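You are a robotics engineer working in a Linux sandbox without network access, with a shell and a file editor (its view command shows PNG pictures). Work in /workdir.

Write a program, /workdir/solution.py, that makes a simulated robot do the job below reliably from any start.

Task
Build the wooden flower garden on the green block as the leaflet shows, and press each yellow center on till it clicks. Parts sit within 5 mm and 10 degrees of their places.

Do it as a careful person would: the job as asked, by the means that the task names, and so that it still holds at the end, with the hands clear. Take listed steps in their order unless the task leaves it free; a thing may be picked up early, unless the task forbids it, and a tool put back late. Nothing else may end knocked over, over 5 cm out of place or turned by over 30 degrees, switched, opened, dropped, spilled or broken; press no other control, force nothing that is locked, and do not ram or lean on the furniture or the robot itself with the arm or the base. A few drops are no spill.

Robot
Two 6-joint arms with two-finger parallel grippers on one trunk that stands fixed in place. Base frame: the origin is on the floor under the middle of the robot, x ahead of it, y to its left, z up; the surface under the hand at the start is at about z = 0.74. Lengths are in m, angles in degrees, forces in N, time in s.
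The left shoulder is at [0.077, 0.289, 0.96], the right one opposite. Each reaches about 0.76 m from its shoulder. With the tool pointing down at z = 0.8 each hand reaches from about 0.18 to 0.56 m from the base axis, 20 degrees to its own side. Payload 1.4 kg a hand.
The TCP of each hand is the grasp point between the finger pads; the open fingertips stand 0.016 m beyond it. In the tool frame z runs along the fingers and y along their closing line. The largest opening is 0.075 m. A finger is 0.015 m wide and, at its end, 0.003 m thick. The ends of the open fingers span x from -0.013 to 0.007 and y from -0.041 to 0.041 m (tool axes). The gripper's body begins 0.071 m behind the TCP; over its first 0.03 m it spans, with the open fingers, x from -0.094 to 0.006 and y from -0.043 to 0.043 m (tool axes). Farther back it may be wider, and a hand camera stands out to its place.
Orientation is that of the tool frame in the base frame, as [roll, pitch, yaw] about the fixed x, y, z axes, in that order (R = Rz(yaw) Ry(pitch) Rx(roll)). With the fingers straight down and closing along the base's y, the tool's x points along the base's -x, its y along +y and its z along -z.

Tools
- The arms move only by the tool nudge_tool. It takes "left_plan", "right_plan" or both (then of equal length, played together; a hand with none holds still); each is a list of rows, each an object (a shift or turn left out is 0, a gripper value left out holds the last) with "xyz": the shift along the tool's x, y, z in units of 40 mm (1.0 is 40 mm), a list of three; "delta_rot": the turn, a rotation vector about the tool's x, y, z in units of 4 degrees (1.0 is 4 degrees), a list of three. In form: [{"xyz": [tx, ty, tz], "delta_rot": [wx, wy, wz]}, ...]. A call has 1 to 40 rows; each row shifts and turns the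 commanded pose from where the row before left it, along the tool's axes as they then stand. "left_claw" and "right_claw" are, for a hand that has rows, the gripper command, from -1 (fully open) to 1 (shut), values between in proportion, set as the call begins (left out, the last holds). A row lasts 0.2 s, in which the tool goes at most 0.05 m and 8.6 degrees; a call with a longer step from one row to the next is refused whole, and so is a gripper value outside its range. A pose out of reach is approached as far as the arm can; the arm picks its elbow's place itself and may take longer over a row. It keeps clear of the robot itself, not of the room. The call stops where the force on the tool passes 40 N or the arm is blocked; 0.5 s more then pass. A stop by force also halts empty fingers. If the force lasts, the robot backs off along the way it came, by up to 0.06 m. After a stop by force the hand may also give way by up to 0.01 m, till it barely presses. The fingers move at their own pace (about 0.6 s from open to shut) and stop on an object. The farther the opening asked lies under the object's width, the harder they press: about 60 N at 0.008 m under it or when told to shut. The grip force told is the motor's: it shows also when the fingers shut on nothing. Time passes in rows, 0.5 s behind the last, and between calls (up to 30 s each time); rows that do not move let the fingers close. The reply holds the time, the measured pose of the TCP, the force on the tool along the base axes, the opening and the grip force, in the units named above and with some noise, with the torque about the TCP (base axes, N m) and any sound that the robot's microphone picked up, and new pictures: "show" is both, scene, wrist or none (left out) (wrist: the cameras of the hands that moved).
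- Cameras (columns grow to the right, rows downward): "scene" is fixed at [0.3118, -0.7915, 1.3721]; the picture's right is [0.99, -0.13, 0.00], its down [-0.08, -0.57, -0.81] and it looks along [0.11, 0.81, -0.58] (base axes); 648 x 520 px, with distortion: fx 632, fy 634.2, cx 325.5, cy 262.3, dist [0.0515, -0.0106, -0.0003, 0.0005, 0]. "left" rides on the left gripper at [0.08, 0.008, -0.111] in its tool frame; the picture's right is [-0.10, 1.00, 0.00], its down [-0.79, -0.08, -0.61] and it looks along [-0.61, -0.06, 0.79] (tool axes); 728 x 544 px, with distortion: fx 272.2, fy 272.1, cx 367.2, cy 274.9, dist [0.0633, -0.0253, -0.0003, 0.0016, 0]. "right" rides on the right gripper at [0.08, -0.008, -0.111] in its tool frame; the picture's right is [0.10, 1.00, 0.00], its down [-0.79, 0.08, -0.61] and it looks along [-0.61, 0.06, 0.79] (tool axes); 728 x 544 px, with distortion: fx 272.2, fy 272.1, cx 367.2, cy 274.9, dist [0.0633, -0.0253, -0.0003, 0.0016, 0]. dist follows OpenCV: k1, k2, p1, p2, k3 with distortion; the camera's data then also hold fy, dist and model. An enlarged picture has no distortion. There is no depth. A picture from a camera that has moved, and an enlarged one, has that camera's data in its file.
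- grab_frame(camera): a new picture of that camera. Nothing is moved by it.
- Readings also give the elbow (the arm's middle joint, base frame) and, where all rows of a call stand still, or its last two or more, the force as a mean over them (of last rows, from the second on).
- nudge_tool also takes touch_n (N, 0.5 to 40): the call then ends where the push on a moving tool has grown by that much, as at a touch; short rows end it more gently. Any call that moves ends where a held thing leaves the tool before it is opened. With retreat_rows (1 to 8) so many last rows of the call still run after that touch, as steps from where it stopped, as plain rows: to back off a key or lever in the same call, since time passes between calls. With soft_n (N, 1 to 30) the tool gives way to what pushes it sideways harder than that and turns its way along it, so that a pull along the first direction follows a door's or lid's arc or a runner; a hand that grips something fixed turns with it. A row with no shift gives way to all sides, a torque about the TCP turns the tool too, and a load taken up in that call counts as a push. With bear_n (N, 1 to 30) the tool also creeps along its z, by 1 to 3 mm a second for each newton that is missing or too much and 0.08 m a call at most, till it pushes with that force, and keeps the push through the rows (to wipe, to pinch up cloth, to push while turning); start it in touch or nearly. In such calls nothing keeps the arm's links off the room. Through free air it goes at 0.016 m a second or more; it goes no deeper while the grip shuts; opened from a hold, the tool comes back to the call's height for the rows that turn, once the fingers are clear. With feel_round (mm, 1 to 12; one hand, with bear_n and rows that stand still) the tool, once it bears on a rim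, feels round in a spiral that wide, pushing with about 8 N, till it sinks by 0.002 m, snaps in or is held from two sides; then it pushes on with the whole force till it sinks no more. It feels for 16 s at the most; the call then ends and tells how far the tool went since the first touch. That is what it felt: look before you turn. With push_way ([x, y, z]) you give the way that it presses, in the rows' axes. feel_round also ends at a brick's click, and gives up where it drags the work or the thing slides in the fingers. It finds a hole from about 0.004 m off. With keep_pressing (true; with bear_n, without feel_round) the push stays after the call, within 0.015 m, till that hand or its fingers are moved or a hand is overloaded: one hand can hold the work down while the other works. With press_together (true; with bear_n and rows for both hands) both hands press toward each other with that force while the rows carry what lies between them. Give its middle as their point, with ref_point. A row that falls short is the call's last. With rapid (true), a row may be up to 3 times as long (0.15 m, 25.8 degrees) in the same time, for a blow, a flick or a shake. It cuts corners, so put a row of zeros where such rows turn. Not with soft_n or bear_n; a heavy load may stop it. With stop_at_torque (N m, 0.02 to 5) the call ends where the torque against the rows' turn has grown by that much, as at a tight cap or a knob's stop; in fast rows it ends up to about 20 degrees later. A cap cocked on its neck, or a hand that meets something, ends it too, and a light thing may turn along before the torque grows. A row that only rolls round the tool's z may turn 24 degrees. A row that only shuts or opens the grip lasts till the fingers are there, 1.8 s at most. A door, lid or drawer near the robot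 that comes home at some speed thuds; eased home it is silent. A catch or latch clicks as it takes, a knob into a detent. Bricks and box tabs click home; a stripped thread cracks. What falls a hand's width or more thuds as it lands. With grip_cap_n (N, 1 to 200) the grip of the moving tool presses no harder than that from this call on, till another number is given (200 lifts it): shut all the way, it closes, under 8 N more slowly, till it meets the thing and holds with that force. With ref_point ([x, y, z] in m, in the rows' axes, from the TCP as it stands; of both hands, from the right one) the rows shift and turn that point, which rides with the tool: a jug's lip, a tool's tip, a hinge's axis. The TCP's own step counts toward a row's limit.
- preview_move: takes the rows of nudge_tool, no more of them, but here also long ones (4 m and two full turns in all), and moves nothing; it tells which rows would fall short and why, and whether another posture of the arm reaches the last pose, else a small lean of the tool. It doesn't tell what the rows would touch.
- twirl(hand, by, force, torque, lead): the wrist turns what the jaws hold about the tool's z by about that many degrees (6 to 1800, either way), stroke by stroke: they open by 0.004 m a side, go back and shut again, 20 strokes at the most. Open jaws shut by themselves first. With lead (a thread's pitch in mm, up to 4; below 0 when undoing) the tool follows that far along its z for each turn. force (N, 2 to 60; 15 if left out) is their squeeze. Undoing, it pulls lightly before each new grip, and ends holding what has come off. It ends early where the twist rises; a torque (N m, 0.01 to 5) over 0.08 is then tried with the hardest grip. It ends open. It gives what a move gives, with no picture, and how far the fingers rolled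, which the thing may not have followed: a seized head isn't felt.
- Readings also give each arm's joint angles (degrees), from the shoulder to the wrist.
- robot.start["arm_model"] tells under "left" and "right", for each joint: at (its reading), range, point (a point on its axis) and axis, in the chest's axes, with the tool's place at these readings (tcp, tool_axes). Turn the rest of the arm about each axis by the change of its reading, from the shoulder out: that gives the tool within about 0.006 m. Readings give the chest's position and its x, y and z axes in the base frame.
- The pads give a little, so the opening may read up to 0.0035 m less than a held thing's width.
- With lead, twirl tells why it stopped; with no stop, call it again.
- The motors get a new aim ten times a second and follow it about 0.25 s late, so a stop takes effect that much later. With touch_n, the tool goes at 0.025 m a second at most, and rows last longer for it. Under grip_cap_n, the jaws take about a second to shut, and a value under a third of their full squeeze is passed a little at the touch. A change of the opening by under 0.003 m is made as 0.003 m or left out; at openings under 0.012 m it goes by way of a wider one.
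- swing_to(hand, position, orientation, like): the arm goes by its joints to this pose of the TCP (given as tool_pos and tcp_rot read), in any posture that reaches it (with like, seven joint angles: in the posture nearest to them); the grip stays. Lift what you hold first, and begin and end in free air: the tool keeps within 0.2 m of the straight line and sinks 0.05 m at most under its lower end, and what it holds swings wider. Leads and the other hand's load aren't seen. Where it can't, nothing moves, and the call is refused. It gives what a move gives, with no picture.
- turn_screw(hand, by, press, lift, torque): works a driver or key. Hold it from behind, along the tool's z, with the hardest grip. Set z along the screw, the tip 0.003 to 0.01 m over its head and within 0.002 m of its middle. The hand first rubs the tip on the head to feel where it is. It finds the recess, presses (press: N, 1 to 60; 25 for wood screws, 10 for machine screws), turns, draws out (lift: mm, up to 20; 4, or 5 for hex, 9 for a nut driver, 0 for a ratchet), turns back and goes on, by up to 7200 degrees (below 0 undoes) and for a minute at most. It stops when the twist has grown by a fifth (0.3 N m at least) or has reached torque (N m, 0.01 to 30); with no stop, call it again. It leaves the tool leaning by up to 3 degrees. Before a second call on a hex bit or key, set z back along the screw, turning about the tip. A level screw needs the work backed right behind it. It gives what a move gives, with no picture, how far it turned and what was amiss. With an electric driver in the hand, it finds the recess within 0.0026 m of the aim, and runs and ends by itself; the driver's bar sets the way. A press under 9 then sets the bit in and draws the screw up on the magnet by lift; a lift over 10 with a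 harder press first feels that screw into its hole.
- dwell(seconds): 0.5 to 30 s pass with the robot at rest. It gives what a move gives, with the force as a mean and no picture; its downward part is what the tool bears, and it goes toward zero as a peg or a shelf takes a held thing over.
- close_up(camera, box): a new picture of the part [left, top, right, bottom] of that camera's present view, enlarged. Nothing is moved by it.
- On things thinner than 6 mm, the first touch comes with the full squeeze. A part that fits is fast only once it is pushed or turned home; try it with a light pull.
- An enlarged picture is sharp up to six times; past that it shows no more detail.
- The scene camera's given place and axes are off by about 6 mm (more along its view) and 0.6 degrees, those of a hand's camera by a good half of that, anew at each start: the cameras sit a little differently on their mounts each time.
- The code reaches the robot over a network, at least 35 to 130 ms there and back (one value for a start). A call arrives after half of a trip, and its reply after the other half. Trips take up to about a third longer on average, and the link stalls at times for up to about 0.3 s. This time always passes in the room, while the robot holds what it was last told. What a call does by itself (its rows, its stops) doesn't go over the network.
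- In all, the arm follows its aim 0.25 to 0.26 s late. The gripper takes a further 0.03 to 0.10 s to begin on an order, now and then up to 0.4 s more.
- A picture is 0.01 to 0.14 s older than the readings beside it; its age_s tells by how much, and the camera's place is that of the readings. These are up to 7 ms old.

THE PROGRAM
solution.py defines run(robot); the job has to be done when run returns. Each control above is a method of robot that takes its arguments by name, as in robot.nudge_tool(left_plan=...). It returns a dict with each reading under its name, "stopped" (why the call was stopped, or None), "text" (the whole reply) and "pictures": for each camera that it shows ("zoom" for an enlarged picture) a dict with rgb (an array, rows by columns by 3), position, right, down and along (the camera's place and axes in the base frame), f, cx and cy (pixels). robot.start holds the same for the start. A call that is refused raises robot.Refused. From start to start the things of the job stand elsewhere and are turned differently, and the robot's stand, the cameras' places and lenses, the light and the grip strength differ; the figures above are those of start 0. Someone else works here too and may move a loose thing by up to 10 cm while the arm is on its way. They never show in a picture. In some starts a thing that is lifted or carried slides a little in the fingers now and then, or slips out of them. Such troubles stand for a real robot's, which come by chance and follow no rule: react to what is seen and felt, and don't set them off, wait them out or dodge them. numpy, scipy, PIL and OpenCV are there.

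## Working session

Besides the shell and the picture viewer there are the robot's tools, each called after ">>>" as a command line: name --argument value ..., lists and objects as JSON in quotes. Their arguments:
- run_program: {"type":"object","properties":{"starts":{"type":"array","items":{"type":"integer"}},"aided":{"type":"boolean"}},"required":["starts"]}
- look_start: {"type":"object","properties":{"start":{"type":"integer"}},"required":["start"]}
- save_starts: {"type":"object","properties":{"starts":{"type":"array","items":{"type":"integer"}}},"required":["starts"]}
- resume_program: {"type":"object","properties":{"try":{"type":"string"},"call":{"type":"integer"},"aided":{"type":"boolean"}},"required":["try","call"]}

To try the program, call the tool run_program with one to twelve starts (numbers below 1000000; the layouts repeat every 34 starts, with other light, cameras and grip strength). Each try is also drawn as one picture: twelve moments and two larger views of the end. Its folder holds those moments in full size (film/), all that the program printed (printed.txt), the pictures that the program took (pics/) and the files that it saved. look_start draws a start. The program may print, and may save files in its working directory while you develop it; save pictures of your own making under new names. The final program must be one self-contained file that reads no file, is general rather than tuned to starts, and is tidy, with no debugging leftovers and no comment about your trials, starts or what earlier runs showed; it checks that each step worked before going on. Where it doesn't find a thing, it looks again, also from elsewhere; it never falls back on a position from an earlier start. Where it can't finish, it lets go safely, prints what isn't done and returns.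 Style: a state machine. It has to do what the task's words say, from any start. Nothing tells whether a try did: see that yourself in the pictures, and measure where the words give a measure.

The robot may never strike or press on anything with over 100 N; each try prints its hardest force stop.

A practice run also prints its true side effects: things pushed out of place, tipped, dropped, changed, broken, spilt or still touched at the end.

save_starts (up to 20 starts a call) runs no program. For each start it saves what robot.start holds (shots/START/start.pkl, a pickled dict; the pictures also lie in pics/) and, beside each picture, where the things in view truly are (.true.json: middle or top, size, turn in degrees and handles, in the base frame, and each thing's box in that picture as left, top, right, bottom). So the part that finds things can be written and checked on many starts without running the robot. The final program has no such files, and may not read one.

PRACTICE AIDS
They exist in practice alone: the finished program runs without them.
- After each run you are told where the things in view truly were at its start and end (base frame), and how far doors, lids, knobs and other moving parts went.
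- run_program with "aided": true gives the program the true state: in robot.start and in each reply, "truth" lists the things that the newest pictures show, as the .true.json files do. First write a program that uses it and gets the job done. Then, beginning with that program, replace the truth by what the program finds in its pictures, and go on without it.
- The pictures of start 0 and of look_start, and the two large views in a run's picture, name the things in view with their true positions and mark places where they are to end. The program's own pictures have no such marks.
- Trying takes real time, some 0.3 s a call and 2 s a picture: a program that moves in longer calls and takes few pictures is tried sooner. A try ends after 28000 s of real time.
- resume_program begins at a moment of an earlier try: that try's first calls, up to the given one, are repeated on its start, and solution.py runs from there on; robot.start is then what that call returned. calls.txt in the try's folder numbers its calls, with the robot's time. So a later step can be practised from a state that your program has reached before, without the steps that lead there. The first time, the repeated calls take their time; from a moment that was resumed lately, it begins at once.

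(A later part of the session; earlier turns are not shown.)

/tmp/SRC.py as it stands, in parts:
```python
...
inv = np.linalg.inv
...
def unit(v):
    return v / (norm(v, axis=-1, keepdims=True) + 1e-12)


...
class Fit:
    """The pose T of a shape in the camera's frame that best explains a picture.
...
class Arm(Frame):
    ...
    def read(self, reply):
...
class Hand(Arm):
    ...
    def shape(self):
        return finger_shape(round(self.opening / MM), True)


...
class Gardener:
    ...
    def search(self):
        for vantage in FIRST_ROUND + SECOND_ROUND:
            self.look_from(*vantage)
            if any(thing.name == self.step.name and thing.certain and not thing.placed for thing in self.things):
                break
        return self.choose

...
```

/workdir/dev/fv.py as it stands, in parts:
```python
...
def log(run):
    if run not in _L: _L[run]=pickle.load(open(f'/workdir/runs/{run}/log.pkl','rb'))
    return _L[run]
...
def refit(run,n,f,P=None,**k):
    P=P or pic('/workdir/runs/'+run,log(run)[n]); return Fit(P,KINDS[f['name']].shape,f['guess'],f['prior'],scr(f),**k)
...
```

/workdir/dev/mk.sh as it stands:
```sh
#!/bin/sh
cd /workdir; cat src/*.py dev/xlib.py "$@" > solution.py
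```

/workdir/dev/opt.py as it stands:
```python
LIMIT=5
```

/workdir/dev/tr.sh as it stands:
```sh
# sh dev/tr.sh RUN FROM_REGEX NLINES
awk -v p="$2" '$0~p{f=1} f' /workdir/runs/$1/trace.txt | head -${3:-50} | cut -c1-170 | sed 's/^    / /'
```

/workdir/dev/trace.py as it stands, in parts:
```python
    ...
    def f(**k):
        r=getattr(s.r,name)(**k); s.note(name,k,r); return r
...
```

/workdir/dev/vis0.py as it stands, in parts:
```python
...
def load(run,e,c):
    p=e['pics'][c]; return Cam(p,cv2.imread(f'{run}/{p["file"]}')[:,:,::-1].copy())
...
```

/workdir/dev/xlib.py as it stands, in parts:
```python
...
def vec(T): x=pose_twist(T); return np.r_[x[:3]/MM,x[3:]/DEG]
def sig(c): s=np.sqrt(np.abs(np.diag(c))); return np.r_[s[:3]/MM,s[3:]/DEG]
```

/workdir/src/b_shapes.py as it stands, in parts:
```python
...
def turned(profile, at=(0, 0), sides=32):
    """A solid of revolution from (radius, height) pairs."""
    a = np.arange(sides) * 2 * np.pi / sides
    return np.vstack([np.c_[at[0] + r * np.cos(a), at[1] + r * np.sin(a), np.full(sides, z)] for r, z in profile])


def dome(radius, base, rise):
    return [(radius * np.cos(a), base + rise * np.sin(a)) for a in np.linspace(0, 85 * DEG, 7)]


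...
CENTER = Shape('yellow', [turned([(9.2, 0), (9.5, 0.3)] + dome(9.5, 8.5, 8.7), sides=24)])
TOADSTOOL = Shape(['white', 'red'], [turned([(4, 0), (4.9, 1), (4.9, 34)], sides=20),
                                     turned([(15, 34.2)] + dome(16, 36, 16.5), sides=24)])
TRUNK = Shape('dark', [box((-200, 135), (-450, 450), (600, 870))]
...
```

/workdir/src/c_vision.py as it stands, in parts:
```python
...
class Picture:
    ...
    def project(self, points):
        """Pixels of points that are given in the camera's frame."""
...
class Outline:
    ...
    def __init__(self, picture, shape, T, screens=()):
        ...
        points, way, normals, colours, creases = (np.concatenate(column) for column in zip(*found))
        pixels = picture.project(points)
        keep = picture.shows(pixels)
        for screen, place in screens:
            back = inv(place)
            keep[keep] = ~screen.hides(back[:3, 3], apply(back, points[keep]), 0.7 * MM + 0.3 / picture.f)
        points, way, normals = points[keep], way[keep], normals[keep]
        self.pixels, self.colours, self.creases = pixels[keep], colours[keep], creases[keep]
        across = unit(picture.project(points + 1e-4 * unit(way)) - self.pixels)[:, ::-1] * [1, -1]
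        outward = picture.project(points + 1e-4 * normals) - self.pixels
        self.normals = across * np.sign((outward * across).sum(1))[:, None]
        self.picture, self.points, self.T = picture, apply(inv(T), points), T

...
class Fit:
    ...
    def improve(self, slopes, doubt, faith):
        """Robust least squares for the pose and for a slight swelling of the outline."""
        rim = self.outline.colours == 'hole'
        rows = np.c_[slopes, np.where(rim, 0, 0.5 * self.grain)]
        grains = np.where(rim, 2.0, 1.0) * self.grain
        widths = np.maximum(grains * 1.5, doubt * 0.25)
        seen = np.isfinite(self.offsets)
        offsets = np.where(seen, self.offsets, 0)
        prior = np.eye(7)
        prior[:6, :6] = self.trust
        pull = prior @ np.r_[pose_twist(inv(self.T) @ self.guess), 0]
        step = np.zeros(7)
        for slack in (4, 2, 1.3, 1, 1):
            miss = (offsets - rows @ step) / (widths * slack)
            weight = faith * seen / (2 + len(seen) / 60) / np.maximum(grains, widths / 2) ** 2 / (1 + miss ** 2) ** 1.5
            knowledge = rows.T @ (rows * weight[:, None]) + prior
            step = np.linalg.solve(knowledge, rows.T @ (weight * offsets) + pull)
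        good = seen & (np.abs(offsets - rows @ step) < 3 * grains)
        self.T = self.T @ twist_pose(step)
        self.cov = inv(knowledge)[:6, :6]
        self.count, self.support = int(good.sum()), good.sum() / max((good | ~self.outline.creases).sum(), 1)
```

```bash
cd /workdir; python3 - <<'EOF'
p='src/b_shapes.py'; s=open(p).read()
s=s.replace("[turned([(4, 0), (4.9, 1), (4.9, 34)], sides=20),","[turned([(4.2, 0), (5, 0.8), (5, 34)], sides=20),").replace("turned([(15, 34.2)] + dome(16, 36, 16.5), sides=24)","turned([(15, 33.8)] + dome(16.15, 36.1, 17.5))")
open(p,'w').write(s)
p='src/c_vision.py'; s=open(p).read()
s=s.replace("""        self.count, self.support = int(good.sum()), good.sum() / max((good | ~self.outline.creases).sum(), 1)""","""        self.count, self.support = int(good.sum()), good.sum() / max((good | ~self.outline.faint).sum(), 1)""")
s=s.replace("""        across = unit(picture.project(points + 1e-4 * unit(way))""","""        self.faint = self.creases | (self.colours != shape.colours[-1])
        across = unit(picture.project(points + 1e-4 * unit(way))""")
open(p,'w').write(s)
EOF
sh dev/mk.sh dev/trace.py dev/opt.py; python3 dev/fv.py 013_start0:35 013_start0:39:toad 013_start0:34:toad 013_start0:23 013_start0:16 013_start0:22; echo "LIMIT=99" > dev/opt.py; sh dev/mk.sh dev/trace.py dev/opt.py
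```

```text
013_start0:35 toadstool sup 0.86 n227 [-0.25  0.09  0.37  0.03  0.11  1.25]
013_start0:39:toad toadstool sup 0.77 n10 [ 0.16 -0.03  0.02  0.01 -0.00 -0.25]
013_start0:34:toad toadstool sup 0.91 n39 [ 0.18 -0.61 -0.25  0.07  0.06  4.62]
013_start0:23 fence sup 0.88 n171 [ 0.10  0.23  0.03 -0.08  0.02  0.05]
013_start0:23 lawn sup 1.00 n260 [ 0.04 -0.14  0.20 -0.07  0.15  0.03]
013_start0:16 lawn sup 0.99 n229 [-0.00  0.85 -0.18  0.03 -0.01  0.03]
013_start0:16 fence sup 0.66 n189 [ 0.06 -0.38  0.04 -0.42 -0.06 -0.13]
013_start0:22 lawn sup 1.00 n145 [-1.39 -0.57  0.85  0.03  0.33 -0.02]
013_start0:22 fence sup 0.68 n82 [-0.04 -0.44  0.11 -0.22 -0.08  0.20]
```

>>> run_program --starts '[0,2]' --aided true

```text
start 0: the program ran to its end; ended at 1035 s after 625 calls; force stops 2, the hardest at 42 N; side effects: none; picture: runs/014_start0/film.png
truly, at the start (base frame, m): lawn block middle [0.384, -0.113, 0.753], turned -87.0 degrees; short stem middle [0.4, -0.345, 0.797], turned -149.0 degrees; leaf pair middle [0.567, 0.13, 0.744], turned 92.0 degrees; pink blossom middle [0.516, 0.21, 0.744], turned -164.0 degrees; long stem middle [0.443, -0.319, 0.83], turned -149.0 degrees; leaf pair middle [0.378, 0.168, 0.744], turned 109.0 degrees; purple blossom middle [0.292, 0.086, 0.744], turned -86.0 degrees; middling stem middle [0.358, -0.371, 0.812], turned -149.0 degrees; leaf pair middle [0.558, -0.055, 0.744], turned 23.0 degrees; red blossom middle [0.527, -0.13, 0.744], turned 14.0 degrees; picket fence middle [0.356, -0.321, 0.776], turned -149.0 degrees; wooden toadstool middle [0.552, -0.23, 0.766], turned -2.0 degrees; flower center middle [0.268, -0.034, 0.748], turned 86.0 degrees; flower center middle [0.497,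 -0.029, 0.748], turned 60.0 degrees; flower center middle [0.324, 0.145, 0.748], turned 16.0 degrees; stem block middle [0.367, -0.34, 0.752], turned -149.0 degrees
truly, at the end (base frame, m): lawn block middle [0.384, -0.113, 0.753], turned -87.0 degrees; short stem middle [0.408, -0.036, 0.799], turned -119.0 degrees; leaf pair middle [0.419, -0.183, 0.825], turned 108.0 degrees; pink blossom middle [0.408, -0.036, 0.837], turned 154.0 degrees; long stem middle [0.409, -0.108, 0.832], turned -121.0 degrees; leaf pair middle [0.408, -0.036, 0.795], turned 67.0 degrees; purple blossom middle [0.405, -0.105, 0.902], turned -146.0 degrees; middling stem middle [0.419, -0.183, 0.815], turned -120.0 degrees; leaf pair middle [0.419, -0.098, 0.77], turned 141.0 degrees; red blossom middle [0.421, -0.181, 0.867], turned -21.0 degrees; picket fence middle [0.347, -0.079, 0.778], turned -87.0 degrees; wooden toadstool middle [0.357, -0.19, 0.774], turned -10.0 degrees; flower center middle [0.421, -0.18, 0.882], turned 36.0 degrees; flower center middle [0.497, -0.029, 0.748], turned 60.0 degrees; flower center middle [0.408, -0.036, 0.851], turned -38.0 degrees; leaflet middle [0.751, -0.06, 0.873], turned -84.0 degrees
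setback: the hand ran into something

start 2: the program ran to its end; ended at 688 s after 395 calls; force stops 0; side effects: none; picture: runs/014_start2/film.png
truly, at the start (base frame, m): lawn block middle [0.339, -0.107, 0.753], turned 78.0 degrees; short stem middle [0.349, -0.348, 0.797], turned 167.0 degrees; leaf pair middle [0.272, 0.177, 0.744], turned -33.0 degrees; pink blossom middle [0.333, 0.095, 0.744], turned 175.0 degrees; long stem middle [0.398, -0.359, 0.83], turned 167.0 degrees; leaf pair middle [0.469, 0.035, 0.744], turned -5.0 degrees; purple blossom middle [0.508, 0.139, 0.744], turned -9.0 degrees; middling stem middle [0.3, -0.337, 0.812], turned 167.0 degrees; leaf pair middle [0.572, -0.25, 0.744], turned -111.0 degrees; red blossom middle [0.477, -0.125, 0.744], turned 140.0 degrees; picket fence middle [0.334, -0.3, 0.776], turned 167.0 degrees; wooden toadstool middle [0.475, -0.267, 0.766], turned -6.0 degrees; flower center middle [0.393, 0.047, 0.748], turned 43.0 degrees; flower center middle [0.272, 0.261, 0.748], turned -152.0 degrees; flower center middle [0.496, -0.029, 0.748], turned 4.0 degrees; stem block middle [0.329, -0.321, 0.752], turned 167.0 degrees
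truly, at the end (base frame, m): lawn block middle [0.34, -0.095, 0.753], turned 77.0 degrees; short stem middle [0.296, -0.162, 0.799], turned 178.0 degrees; leaf pair middle [0.33, -0.016, 0.825], turned -104.0 degrees; pink blossom middle [0.296, -0.162, 0.837], turned -163.0 degrees; long stem middle [0.313, -0.089, 0.832], turned -137.0 degrees; leaf pair middle [0.295, -0.162, 0.795], turned -103.0 degrees; purple blossom middle [0.505, 0.058, 0.744], turned -5.0 degrees; middling stem middle [0.331, -0.016, 0.814], turned -114.0 degrees; leaf pair middle [0.313, -0.089, 0.86], turned -103.0 degrees; red blossom middle [0.331, -0.016, 0.867], turned 137.0 degrees; picket fence middle [0.366, -0.137, 0.778], turned -103.0 degrees; wooden toadstool middle [0.388, -0.029, 0.774], turned 76.0 degrees; flower center middle [0.393, 0.047, 0.748], turned 43.0 degrees; flower center middle [0.272, 0.261, 0.748], turned -152.0 degrees; flower center middle [0.496, -0.029, 0.748], turned 4.0 degrees; leaflet middle [0.686, 0.012, 0.873], turned -87.0 degrees
setback: the fingers missed the purple blossom
```

```bash
cd /workdir; cat > dev/sm.py <<'EOF'
# compact view of a trace: python3 dev/sm.py RUN [from_call to_call]
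import sys,re
run=sys.argv[1]; lo,hi=(int(sys.argv[2]),int(sys.argv[3])) if len(sys.argv)>2 else (0,9999)
out=''; now=''; at=0
for l in open(f'/workdir/runs/{run}/trace.txt'):
    w=l.split()
    if not l.startswith(' '):
        now=w[0]; at=int(w[1][1:]); last=None
        if not lo<=at<=hi: continue
        if now=='APPROACH': out+='\n'+' '.join(w[1:2]+w[3:]).replace(' lean ',' ').replace(' cost ',' c')+':'
        elif now in('RECOVER','SEARCH','SET_DOWN'): out+=' <'+' '.join(w[:2]+w[3:])+'>'
        elif now in('SIGHT','SEAT'): out+=' '+now[:2]+w[1]
        continue
    if not lo<=at<=hi: continue
    if 'FAIL' in l and now in('APPROACH','SIGHT','CHECK','SET_DOWN','GRIP') and not(now=='APPROACH' and 'lawn' in l): out+=' !%s%s(%s)'%(w[2][:4],w[0],re.search(r'sup (\S+ n\d+)',l)[1])
    if w[0][0]=='@' and now in('ENTER','SEAT'):
        x=[float(v) for v in re.search(r'off \[(.*?)\]',l)[1].split()]
        if now=='SEAT': out+=' %.1f'%x[2]+('*' if 'click' in l else '')+('S' if 'STOP' in l else '')
        else:
            if last is not None and x[2]<last[2]-.3 and k%2==0 and k>0: out+=' (%.1f,%.1f)>%.0f'%(last[0],last[1],x[2]); k=-1
            elif last is None: k=0
            if k%2==1 and k>0: out+='.'
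            k+=1; last=x
print(out)
EOF
python3 dev/sm.py 014_start0;python3 dev/sm.py 014_start2
```

```text
@10 fence right 15 x15 c2.7: SI@18... (-0.3,-0.2)>11 SE@26 1.2 0.8 !fenc#31(0.46 n82)
@31 toadstool right 22 x-4 c1.4: SI@38.. (0.2,0.2)>11 SE@44 -0.3 -1.1
@49 long stem right 22 x-4 c0.1: SI@56 !long#56(0.68 n55).. (-0.2,-0.1)>20... (0.2,0.5)>19.. (-0.4,0.2)>19.... (-0.8,-0.0)>19.... (0.3,-0.6)>19..... (1.4,-0.3)>19 SI@104 !long#104(0.64 n55)... (-0.5,-0.1)>17.. (-0.1,0.2)>12 SE@117 -1.3 -1.8
@122 middling stem right 15 x-3 c0.4: SI@129 !midd#129(0.57 n39).... (-0.1,0.5)>11 SE@139 -0.3 -0.7
@144 short stem right 22 x-4 c0.4: SI@151... (-0.2,-0.4)>12 SE@159 -0.6 -1.2
@164 leaf left 22 x-21 c2.3: SI@172.... (-0.0,-0.1)>42..... (-0.3,-0.8)>42.... (-0.8,-0.2)>42..... (-0.2,0.1)>42.... (0.1,-0.4)>35 SE@222 0.2 -2.0
@227 leaf left 29 x-0 c5.3 RELAY: <SET_DOWN @234>
@237 leaf right 22 x-0 c0.8: SI@245 !midd#245(0.65 n34).... (-0.5,-0.5)>35 SE@255 0.1 -1.3
@260 leaf left 41 x-0 c5.0: SI@268.. (-0.3,0.1)>42..... (-0.0,-0.2)>59..... (-0.6,0.1)>59.... (-0.2,-0.6)>57..... (0.7,-0.0)>34 SE@316 0.6 -1.3 !leaf#321(0.04 n2)
@321 pink blossom left 29 x-0 c0.6: SI@328 !shor#328(0.37 n7). (-0.5,0.1)>18.... (-0.4,-0.5)>18..... (-0.2,-0.1)>18. (0.3,-0.4)>17..... (0.1,-1.2)>11 SE@366 0.4 -1.4
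@371 red blossom right 15 x-0 c2.3: SI@379 !midd#379(0.27 n3).. (-0.1,0.4)>18.... (-0.8,0.3)>18.... (0.5,0.1)>18.. (-0.4,0.4)>17.... (0.1,-0.3)>10 SE@417 0.3 -0.4
@422 purple blossom right 22 x-0 c0.7: SI@429 !long#429(0.07 n3) !long#430(0.00 n0)... (-0.5,-0.3)>18... (0.7,0.1)>18.... (-0.5,-0.0)>19... (3.5,0.6)>20. (0.3,-0.2)>18.... (-0.4,0.1)>18 SI@473 !long#473(0.11 n4) !long#474(0.00 n0)... (-0.2,0.0)>18... (0.4,-0.2)>18... (-0.4,-0.4)>18... (0.1,-0.5)>18.... (-0.7,0.2)>18..... SI@521 !long#521(0.07 n3) !long#522(0.00 n0).... (0.4,-0.2)>18..... (-0.4,0.8)>18.... (-0.3,0.2)>18..... (0.3,0.2)>13 SE@562 1.1 -0.5 !purp#567(0.02 n1)
@567 center right 22 x-4 c4.9: SI@574 !shor#574(0.44 n4)... (0.1,0.2)>2 SE@582 0.8 -0.5 -2.2 -4.5 -10.0 -11.2 -1.5S
@592 center right 22 x-4 c5.2: SI@599..... (0.1,-1.9)>9 SE@611 7.8 6.7 5.0 -3.2 -6.6 -8.2 0.9S !cent#621(0.00 n0)
@621 center right 22 x-4 c6.2: <RECOVER @625 the hand ran into something>

@10 fence right 15 x15 c3.2: SI@18... (-0.2,-0.1)>11 SE@26 0.3 -0.2
@31 toadstool right 22 x-4 c1.0: SI@38.. (0.4,0.3)>11 SE@44 -0.5 -1.4 !toad#49(0.66 n23)
@49 long stem right 15 x-3 c0.4: SI@56.... (0.6,0.2)>11 SE@66 -0.7 -1.5
@71 middling stem right 15 x-3 c1.1: !midd#72(0.68 n36) SI@78.... (-0.6,0.1)>12 SE@88 -0.4 -0.8 !lawn#93(0.66 n46)
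@93 short stem right 8 x-1 c1.2: SI@100.. (-0.2,-0.3)>13 SE@106 0.4 -0.0
@111 leaf right 22 x-0 c2.5: SI@118 !lawn#118(0.11 n13) !lawn#118(0.07 n8) !shor#118(0.52 n23) !shor#119(0.49 n46)... (-0.7,0.1)>36 SE@126 -1.2 -2.0
@131 leaf right 22 x-0 c2.0: SI@138.... (0.2,-0.3)>40..... (-0.2,0.4)>41.. (-0.0,0.6)>40..... (0.5,-0.7)>41..... (0.6,-0.7)>40... (-0.5,-0.3)>40 SI@194.... (-0.7,0.4)>41..... (0.4,-0.2)>40... (0.0,-0.5)>34 SE@222 -1.3 -2.4
@227 leaf right 29 x-0 c1.7: SI@234 !long#234(0.09 n6) !long#235(0.00 n0).. (-0.4,-0.1)>56... (-0.4,0.4)>59... (-0.6,0.0)>59.... (0.2,-0.1)>59... (-0.2,-0.3)>59.... (-0.1,-0.2)>59 SI@280 !long#280(0.03 n2) !long#281(0.02 n2).... (0.2,0.8)>59.... (0.4,-0.1)>59... (-0.5,-0.5)>42..... (0.6,1.0)>42... (-0.4,0.4)>42.... (-0.0,0.5)>42 SI@334... (0.2,0.0)>35 SE@342 0.3 -0.8
@347 pink blossom left 22 x-0 c1.1: SI@355... (0.2,0.1)>11 SE@363 -0.1 -2.3
@368 red blossom right 29 x-0 c1.2: SI@376 !midd#376(0.33 n9)... (0.1,-0.0)>11 SE@384 -0.0 -1.2
@389 purple blossom left 29 x-0 c1.0: <RECOVER @395 the fingers missed the purple blossom>
```

```bash
cd /workdir; rm -f dev/t1.png; python3 dev/fv.py 014_start0:56:long 014_start0:57 014_start0:129:midd 014_start0:328:short 014_start0:329 014_start0:379:midd 014_start0:429:long 014_start0:430 014_start2:235 | cut -c1-60;  python3 - <<'EOF'
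import pickle
L=pickle.load(open('/workdir/runs/014_start0/log.pkl','rb'))
S={}
for i,e in enumerate(L):
    for l in e['text'].split('\n'):
        if not l.startswith(('left','right','chest','time')): S.setdefault(l[:60],[]).append(i)
for k,v in S.items(): print(k,v[:6])
EOF
```

```text
014_start0:56:long long stem sup 0.68 n55 [ 0.49  0.09 -0.82
014_start0:57 long stem sup 0.89 n123 [-4.74  0.19  4.97  0.
014_start0:57 lawn sup 1.00 n77 [-0.13  0.06  0.09  0.02  0.
014_start0:129:midd middling stem sup 0.57 n39 [ 1.28 -0.26 
014_start0:328:short short stem sup 0.37 n7 [ 0.00 -0.00  0.
014_start0:329 pink blossom sup 0.99 n572 [-0.13  0.12  0.24
014_start0:329 short stem sup 0.87 n33 [ 0.09  0.14  0.47  0
014_start0:379:midd middling stem sup 0.27 n3 [ 0.00  0.00  
014_start0:429:long long stem sup 0.07 n3 [ 0.00  0.00 -0.00
014_start0:430 purple blossom sup 0.88 n481 [-0.25 -0.27  0.
014_start0:430 long stem sup 0.00 n0 [-0.00  0.00  0.00 -0.0
014_start2:235 leaf sup 0.98 n413 [-0.06 -2.01  1.38 -1.06 -
014_start2:235 long stem sup 0.00 n0 [-0.00  0.00 -0.00 -0.0
2.11 times; it has an f, cx and cy of its own [13]
2.19 times; it has an f, cx and cy of its own [19]
5.67 times; it has an f, cx and cy of its own [33]
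6.04 times; it has an f, cx and cy of its own [39]
2.84 times; it has an f, cx and cy of its own [51]
6.10 times; it has an f, cx and cy of its own [57]
6.05 times; it has an f, cx and cy of its own [105, 569]
3.72 times; it has an f, cx and cy of its own [124]
6.07 times; it has an f, cx and cy of its own [130]
3.76 times; it has an f, cx and cy of its own [146]
6.01 times; it has an f, cx and cy of its own [152]
5.42 times; it has an f, cx and cy of its own [167]
5.76 times; it has an f, cx and cy of its own [173]
5.55 times; it has an f, cx and cy of its own [229]
5.99 times; it has an f, cx and cy of its own [240, 594]
5.37 times; it has an f, cx and cy of its own [246]
5.36 times; it has an f, cx and cy of its own [263]
5.07 times; it has an f, cx and cy of its own [269]
heard: thud [320]
5.23 times; it has an f, cx and cy of its own [323]
5.49 times; it has an f, cx and cy of its own [329, 430]
5.46 times; it has an f, cx and cy of its own [374]
5.34 times; it has an f, cx and cy of its own [380]
5.50 times; it has an f, cx and cy of its own [424]
5.73 times; it has an f, cx and cy of its own [474, 522]
5.98 times; it has an f, cx and cy of its own [575, 600]
heard: snap [587]
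stops so far: 1 [589, 590, 591, 592, 593, 595]
stopped in row 3 (right hand): the arm was blocked (hand on  [589]
stops so far: 2, the hardest at 42 N [618, 619, 620, 621, 622, 624]
stopped in row 6 (right hand): the force on the tool passed  [618]
6.03 times; it has an f, cx and cy of its own [623]
stops so far: 3, the hardest at 42 N [625]
stopped in row 7 (right hand): the force on the tool passed  [625]
```

View /workdir/dev/t1.png

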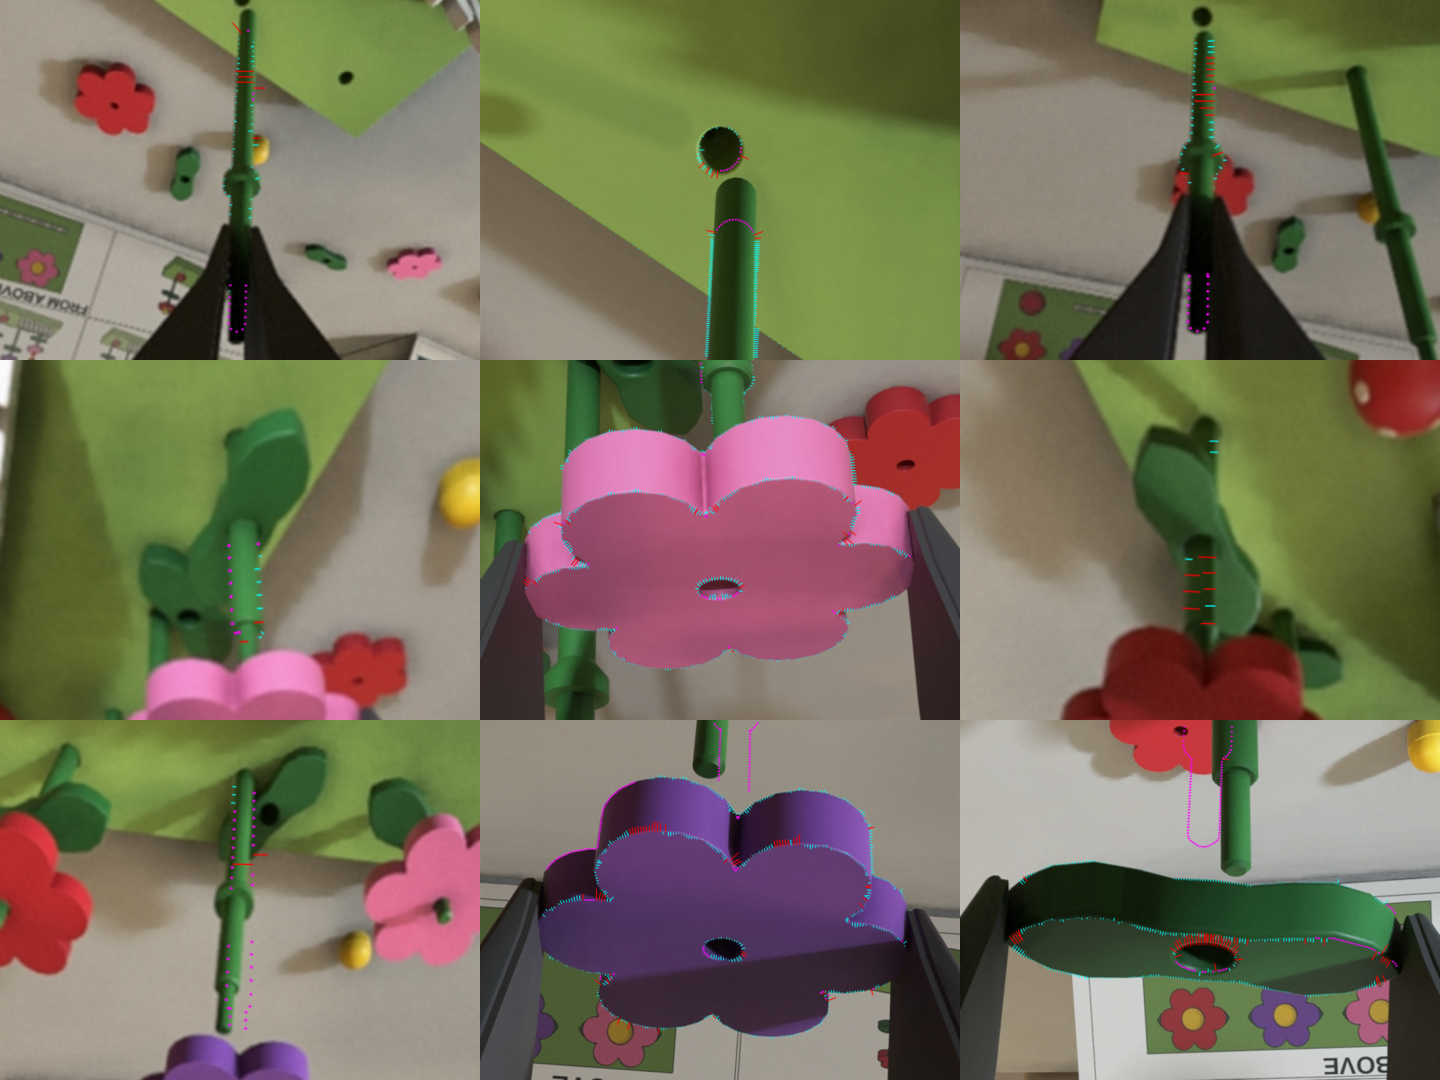

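```bash
cd /workdir; sh dev/tr.sh 014_start0 "^SIGHT @56" 5; sh dev/tr.sh 014_start0 "^SIGHT @104" 5; cat > dev/x.py <<'EOF'
from fv import *
run,n='014_start0',57; f=log(run)[n]['extra']['fits'][0]; print(sig(f['prior']))
imp=Fit.improve
def improve(s,sl,d,fa):
    e=s.outline.points[:,2]<.002; print('doubt end %.0f side %.0f'%(np.median(d[e]),np.median(d[~e])),s.offsets[e][::2].round(0)); imp(s,sl,d,fa); print('   ',vec(inv(s.guess)@s.T))
Fit.improve=improve
np.set_printoptions(precision=0)
refit(run,n,f)
EOF
python3 dev/x.py | head -10;  sh dev/tr.sh 014_start0 "^SEAT @582" 14; sh dev/tr.sh 014_start0 "^SEAT @611" 11
```

```text
SIGHT @56 t118
 #56 fit lawn f272 sup 1.00 n140 d[0.9 0.3 -0.1 0.0 -0.1 -0.1] s[0.13 0.10 0.23 0.09 0.09 0.05]
 #56 fit long stem f272 sup 0.71 n58 d[12.0 0.0 -2.4 0.0 -5.0 -0.0] s[1.29 0.23 1.83 0.14 0.64 1.01]
 #56 FAIL long stem f272 sup 0.68 n55 d[0.5 0.1 -0.8 0.0 0.1 -0.0] s[2.08 0.26 1.82 0.15 0.99 1.01]
 #57 fit long stem f1661 sup 0.89 n123 d[-4.7 0.2 5.0 0.1 -0.0 0.3] s[0.75 0.07 1.36 0.08 0.51 1.00]
SIGHT @104 t184
 #104 fit lawn f272 sup 0.98 n130 d[-0.3 0.0 -0.1 -0.0 0.0 0.0] s[0.12 0.09 0.24 0.10 0.09 0.05]
 #104 FAIL long stem f272 sup 0.64 n55 d[-1.2 -0.1 -1.2 -0.0 0.6 0.0] s[1.74 0.20 1.53 0.13 0.86 1.06]
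 #105 fit long stem f1646 sup 0.97 n210 d[-14.8 -0.3 -1.2 -0.2 6.9 -0.1] s[0.79 0.06 1.39 0.05 0.58 1.05]
 #105 fit long stem f1646 sup 0.97 n210 d[0.5 0.0 -0.9 -0.0 0.4 -0.1] s[0.81 0.06 1.40 0.05 0.58 1.05]
[ 1.30  0.27  1.83  0.17  0.65  1.01]
doubt end 10 side 4 [ -2.  -1.   3.  12.  nan  nan  nan  nan  nan   9.   7.   7.]
    [-4.  0.  5.  0. -1.  0.]
doubt end 6 side 2 [  1.   2.   6.  nan  nan  nan  nan  nan  nan   5.   2.   1.]
    [-5.  0.  5.  0.  0.  0.]
doubt end 3 side 1 [  1.   2.   5.  nan  nan  nan  nan  nan  nan   5.   2.   1.]
    [-5.  0.  5.  0.  0.  0.]
doubt end 2 side 1 [  1.   2.  nan  nan  nan  nan  nan  nan  nan   5.   2.   1.]
    [-5.  0.  5.  0.  0.  0.]
doubt end 1 side 0 [  1.   2.  nan  nan  nan  nan  nan  nan  nan  nan   2.   1.]
SEAT @582 t956
 @583 t958 off [-3.4 4.6 0.8] F [1.2 0.4 4.7] op 17.7 sq 60  
 @584 t960 off [-3.9 4.9 -0.5] F [-0.2 0.0 10.7] op 17.7 sq 60  
 @585 t962 off [-3.7 5.0 -2.2] F [0.5 0.7 17.3] op 17.7 sq 60  
 @586 t964 off [-1.8 2.6 -4.5] F [-0.1 0.0 21.8] op 17.7 sq 60  
 @587 t966 off [-0.0 0.4 -10.0] F [0.6 0.0 26.3] op 17.7 sq 60  
 @588 t968 off [0.4 0.0 -11.2] F [0.4 0.0 34.4] op 17.7 sq 61  
 @589 t969 off [-4.1 7.0 -1.5] F [-1.1 0.3 9.0] op 17.7 sq 60 STOP stops so far: 1 stopped in row 3 (right hand): the arm was blocked (hand on something outside); the 
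RELEASE @589 t969
 @590 t970 off [-4.0 7.0 -1.0] F [-0.9 0.7 4.9] op 17.7 sq 60  
 @591 t971 off [-4.2 7.6 -0.6] F [1.3 0.7 3.4] op 27.6 sq 0  
 @592 t973 off [414.4 -37.9 894.9] F [-0.5 0.2 -0.7] op 27.6 sq 0  
CHECK @592 t973
 #592 fit lawn f272 sup 0.81 n55 d[-0.4 -0.0 0.2 0.0 0.0 -0.0] s[0.11 0.19 0.21 0.10 0.09 0.11]
SEAT @611 t1008
 @612 t1010 off [-4.4 12.1 7.8] F [0.8 1.3 7.9] op 17.1 sq 60  
 @613 t1012 off [-5.4 13.1 6.7] F [-0.4 0.3 12.3] op 17.1 sq 60  
 @614 t1014 off [-6.0 11.7 5.0] F [-0.9 0.5 18.3] op 17.1 sq 60  
 @615 t1016 off [-7.5 5.9 -3.2] F [0.0 0.2 21.9] op 17.1 sq 60  
 @616 t1018 off [-10.0 6.3 -6.6] F [-1.1 1.5 27.7] op 17.1 sq 60  
 @617 t1019 off [-11.0 7.7 -8.2] F [0.2 0.7 34.3] op 17.1 sq 60  
 @618 t1021 off [-13.9 15.7 0.9] F [-1.9 -0.1 8.2] op 17.1 sq 60 STOP stops so far: 2, the hardest at 42 N stopped in row 6 (right hand): the force on the tool passed 
RELEASE @618 t1021
 @619 t1022 off [-13.5 13.9 1.5] F [-1.4 -1.5 6.2] op 17.1 sq 60  
 @620 t1023 off [-13.8 14.8 1.7] F [0.9 -0.8 2.0] op 27.9 sq 0  
```

```bash
cd /workdir; cat > dev/th.py <<'EOF'
# truth history: python3 dev/th.py RUN namepart
import pickle,sys,numpy as np
L=pickle.load(open(f'/workdir/runs/{sys.argv[1]}/log.pkl','rb')); seen=[]
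for i,e in enumerate(L):
    for t in e.get('truth',[]):
        if sys.argv[2] in t['name'] and e['pics']:
            k=(*np.round(np.array(t['centre'])*1000).astype(int).tolist(),int(t['yaw']),t['tilt'])
            if not any(np.abs(np.subtract(k,s)).max()<=1 for s in seen): seen.append(k); print(i,k,end='; ')
print()
EOF
python3 dev/th.py 014_start0 'leaf pair'; python3 dev/th.py 014_start2 lawn;  python3 dev/th.py 014_start2 purple; sh dev/tr.sh 014_start2 "^SEAT @88" 9;  sh dev/tr.sh 014_start2 "^APPROACH @389" 9; python3 dev/th.py 014_start0 'long stem'
```

```text
0 (567, 130, 744, 92, 0); 0 (378, 168, 744, 109, 0); 0 (558, -55, 744, 23, 0); 172 (410, -37, 873, 96, 0); 227 (408, -37, 795, 94, 0); 234 (410, 82, 767, 91, 1); 239 (409, 82, 744, 91, 0); 245 (417, -186, 900, 93, 0); 260 (416, -186, 825, 93, 0); 268 (420, -103, 934, 93, 3); 321 (419, -98, 770, 141, 180); 371 (408, -36, 795, 65, 0); 422 (416, -186, 825, 114, 0); 592 (408, -36, 795, 67, 0); 621 (419, -183, 825, 108, 4); 
0 (339, -107, 753, 78, 0); 112 (340, -95, 753, 77, 0); 
0 (508, 139, 744, -9, 0); 
SEAT @88 t172
 @89 t174 off [0.6 -0.1 -0.4] F [0.8 0.1 4.4] op 6.8 sq 57  
 @90 t176 off [0.1 0.2 -0.8] F [-0.9 -0.3 8.6] op 6.8 sq 57  
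RELEASE @90 t176
 @91 t177 off [0.4 0.1 -0.3] F [0.1 -1.0 0.2] op 6.8 sq 57  
 @92 t179 off [0.4 -0.1 -0.3] F [-0.4 0.4 0.0] op 16.6 sq 0  
 @93 t181 off [330.6 -29.6 901.5] F [-0.6 -0.1 -0.3] op 16.6 sq 0  
CHECK @93 t181
 #93 FAIL lawn f272 sup 0.66 n46 d[-0.1 0.2 -0.0 0.0 0.0 -0.0] s[0.30 0.19 0.35 0.11 0.10 0.13]
APPROACH @389 t674 purple blossom left lean 29 x-0 cost 1.0
 #391 FAIL lawn f272 sup 0.00 n0 d[0.0 -0.0 0.0 0.0 0.0 0.0] s[1.07 1.25 1.05 0.21 0.21 0.18]
 #391 fit purple blossom f272 sup 0.97 n91 d[1.8 4.4 -1.0 0.2 -0.1 -0.4] s[0.35 0.21 0.39 0.19 0.18 0.25]
 #392 fit purple blossom f1522 sup 0.95 n539 d[-0.1 0.3 0.6 -0.1 -0.1 0.1] s[0.14 0.08 0.15 0.08 0.08 0.07]
GRIP @392 t682
 @393 t684 off [509.7 137.3 797.5] F [0.9 -1.7 -1.1] op 73.2 sq 0  
 @394 t686 off [508.5 139.1 759.4] F [-0.5 0.1 2.1] op 73.2 sq 0  
 @395 t688 off [508.3 139.7 757.2] F [-0.6 -1.0 0.0] op 0.0 sq 44  
RECOVER @395 t688 the fingers missed the purple blossom
0 (443, -319, 830, -149, 0); 56 (410, -109, 865, -118, 1); 104 (408, -113, 860, -115, 8); 122 (415, -109, 832, -116, 3); 321 (412, -111, 832, -120, 0); 567 (411, -109, 832, -120, 2); 592 (408, -108, 832, -121, 3); 
```

```bash
cd /workdir && wc -l src/*.py dev/*.py && ls runs | tail -20
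```

```text
   163 src/a_geometry.py
   136 src/b_shapes.py
   220 src/c_vision.py
    59 src/d_belief.py
   125 src/e_arm.py
    96 src/f_things.py
   177 src/g_sight.py
   187 src/h_plan.py
    95 src/i_crew.py
   229 src/j_machine.py
    38 dev/cal7.py
    21 dev/det0.py
    29 dev/det1.py
    26 dev/devlib.py
    23 dev/e1.py
    28 dev/e2.py
    49 dev/e3.py
    32 dev/e4.py
    18 dev/e5.py
    14 dev/e6.py
    32 dev/exp_base.py
    28 dev/fit7.py
    25 dev/fv.py
    17 dev/hs1.py
    32 dev/kin.py
    32 dev/lay.py
    72 dev/mock.py
    22 dev/mont.py
     1 dev/opt.py
    33 dev/pl1.py
     8 dev/pl2.py
    16 dev/pl3.py
    20 dev/sf.py
    33 dev/shapefit.py
    24 dev/sm.py
    23 dev/t.py
     9 dev/th.py
    14 dev/tile.py
    59 dev/trace.py
    26 dev/van.py
    38 dev/vis0.py
     8 dev/x.py
    23 dev/xlib.py
  2360 total
010_start1
010_start10
010_start13
010_start16
010_start17
010_start20
010_start26
010_start33
010_start5
010_start7
010_start8
011_start0
011_start2
012_start0
012_start2
013_start0
013_start2
014_start0
014_start2
mock0
```

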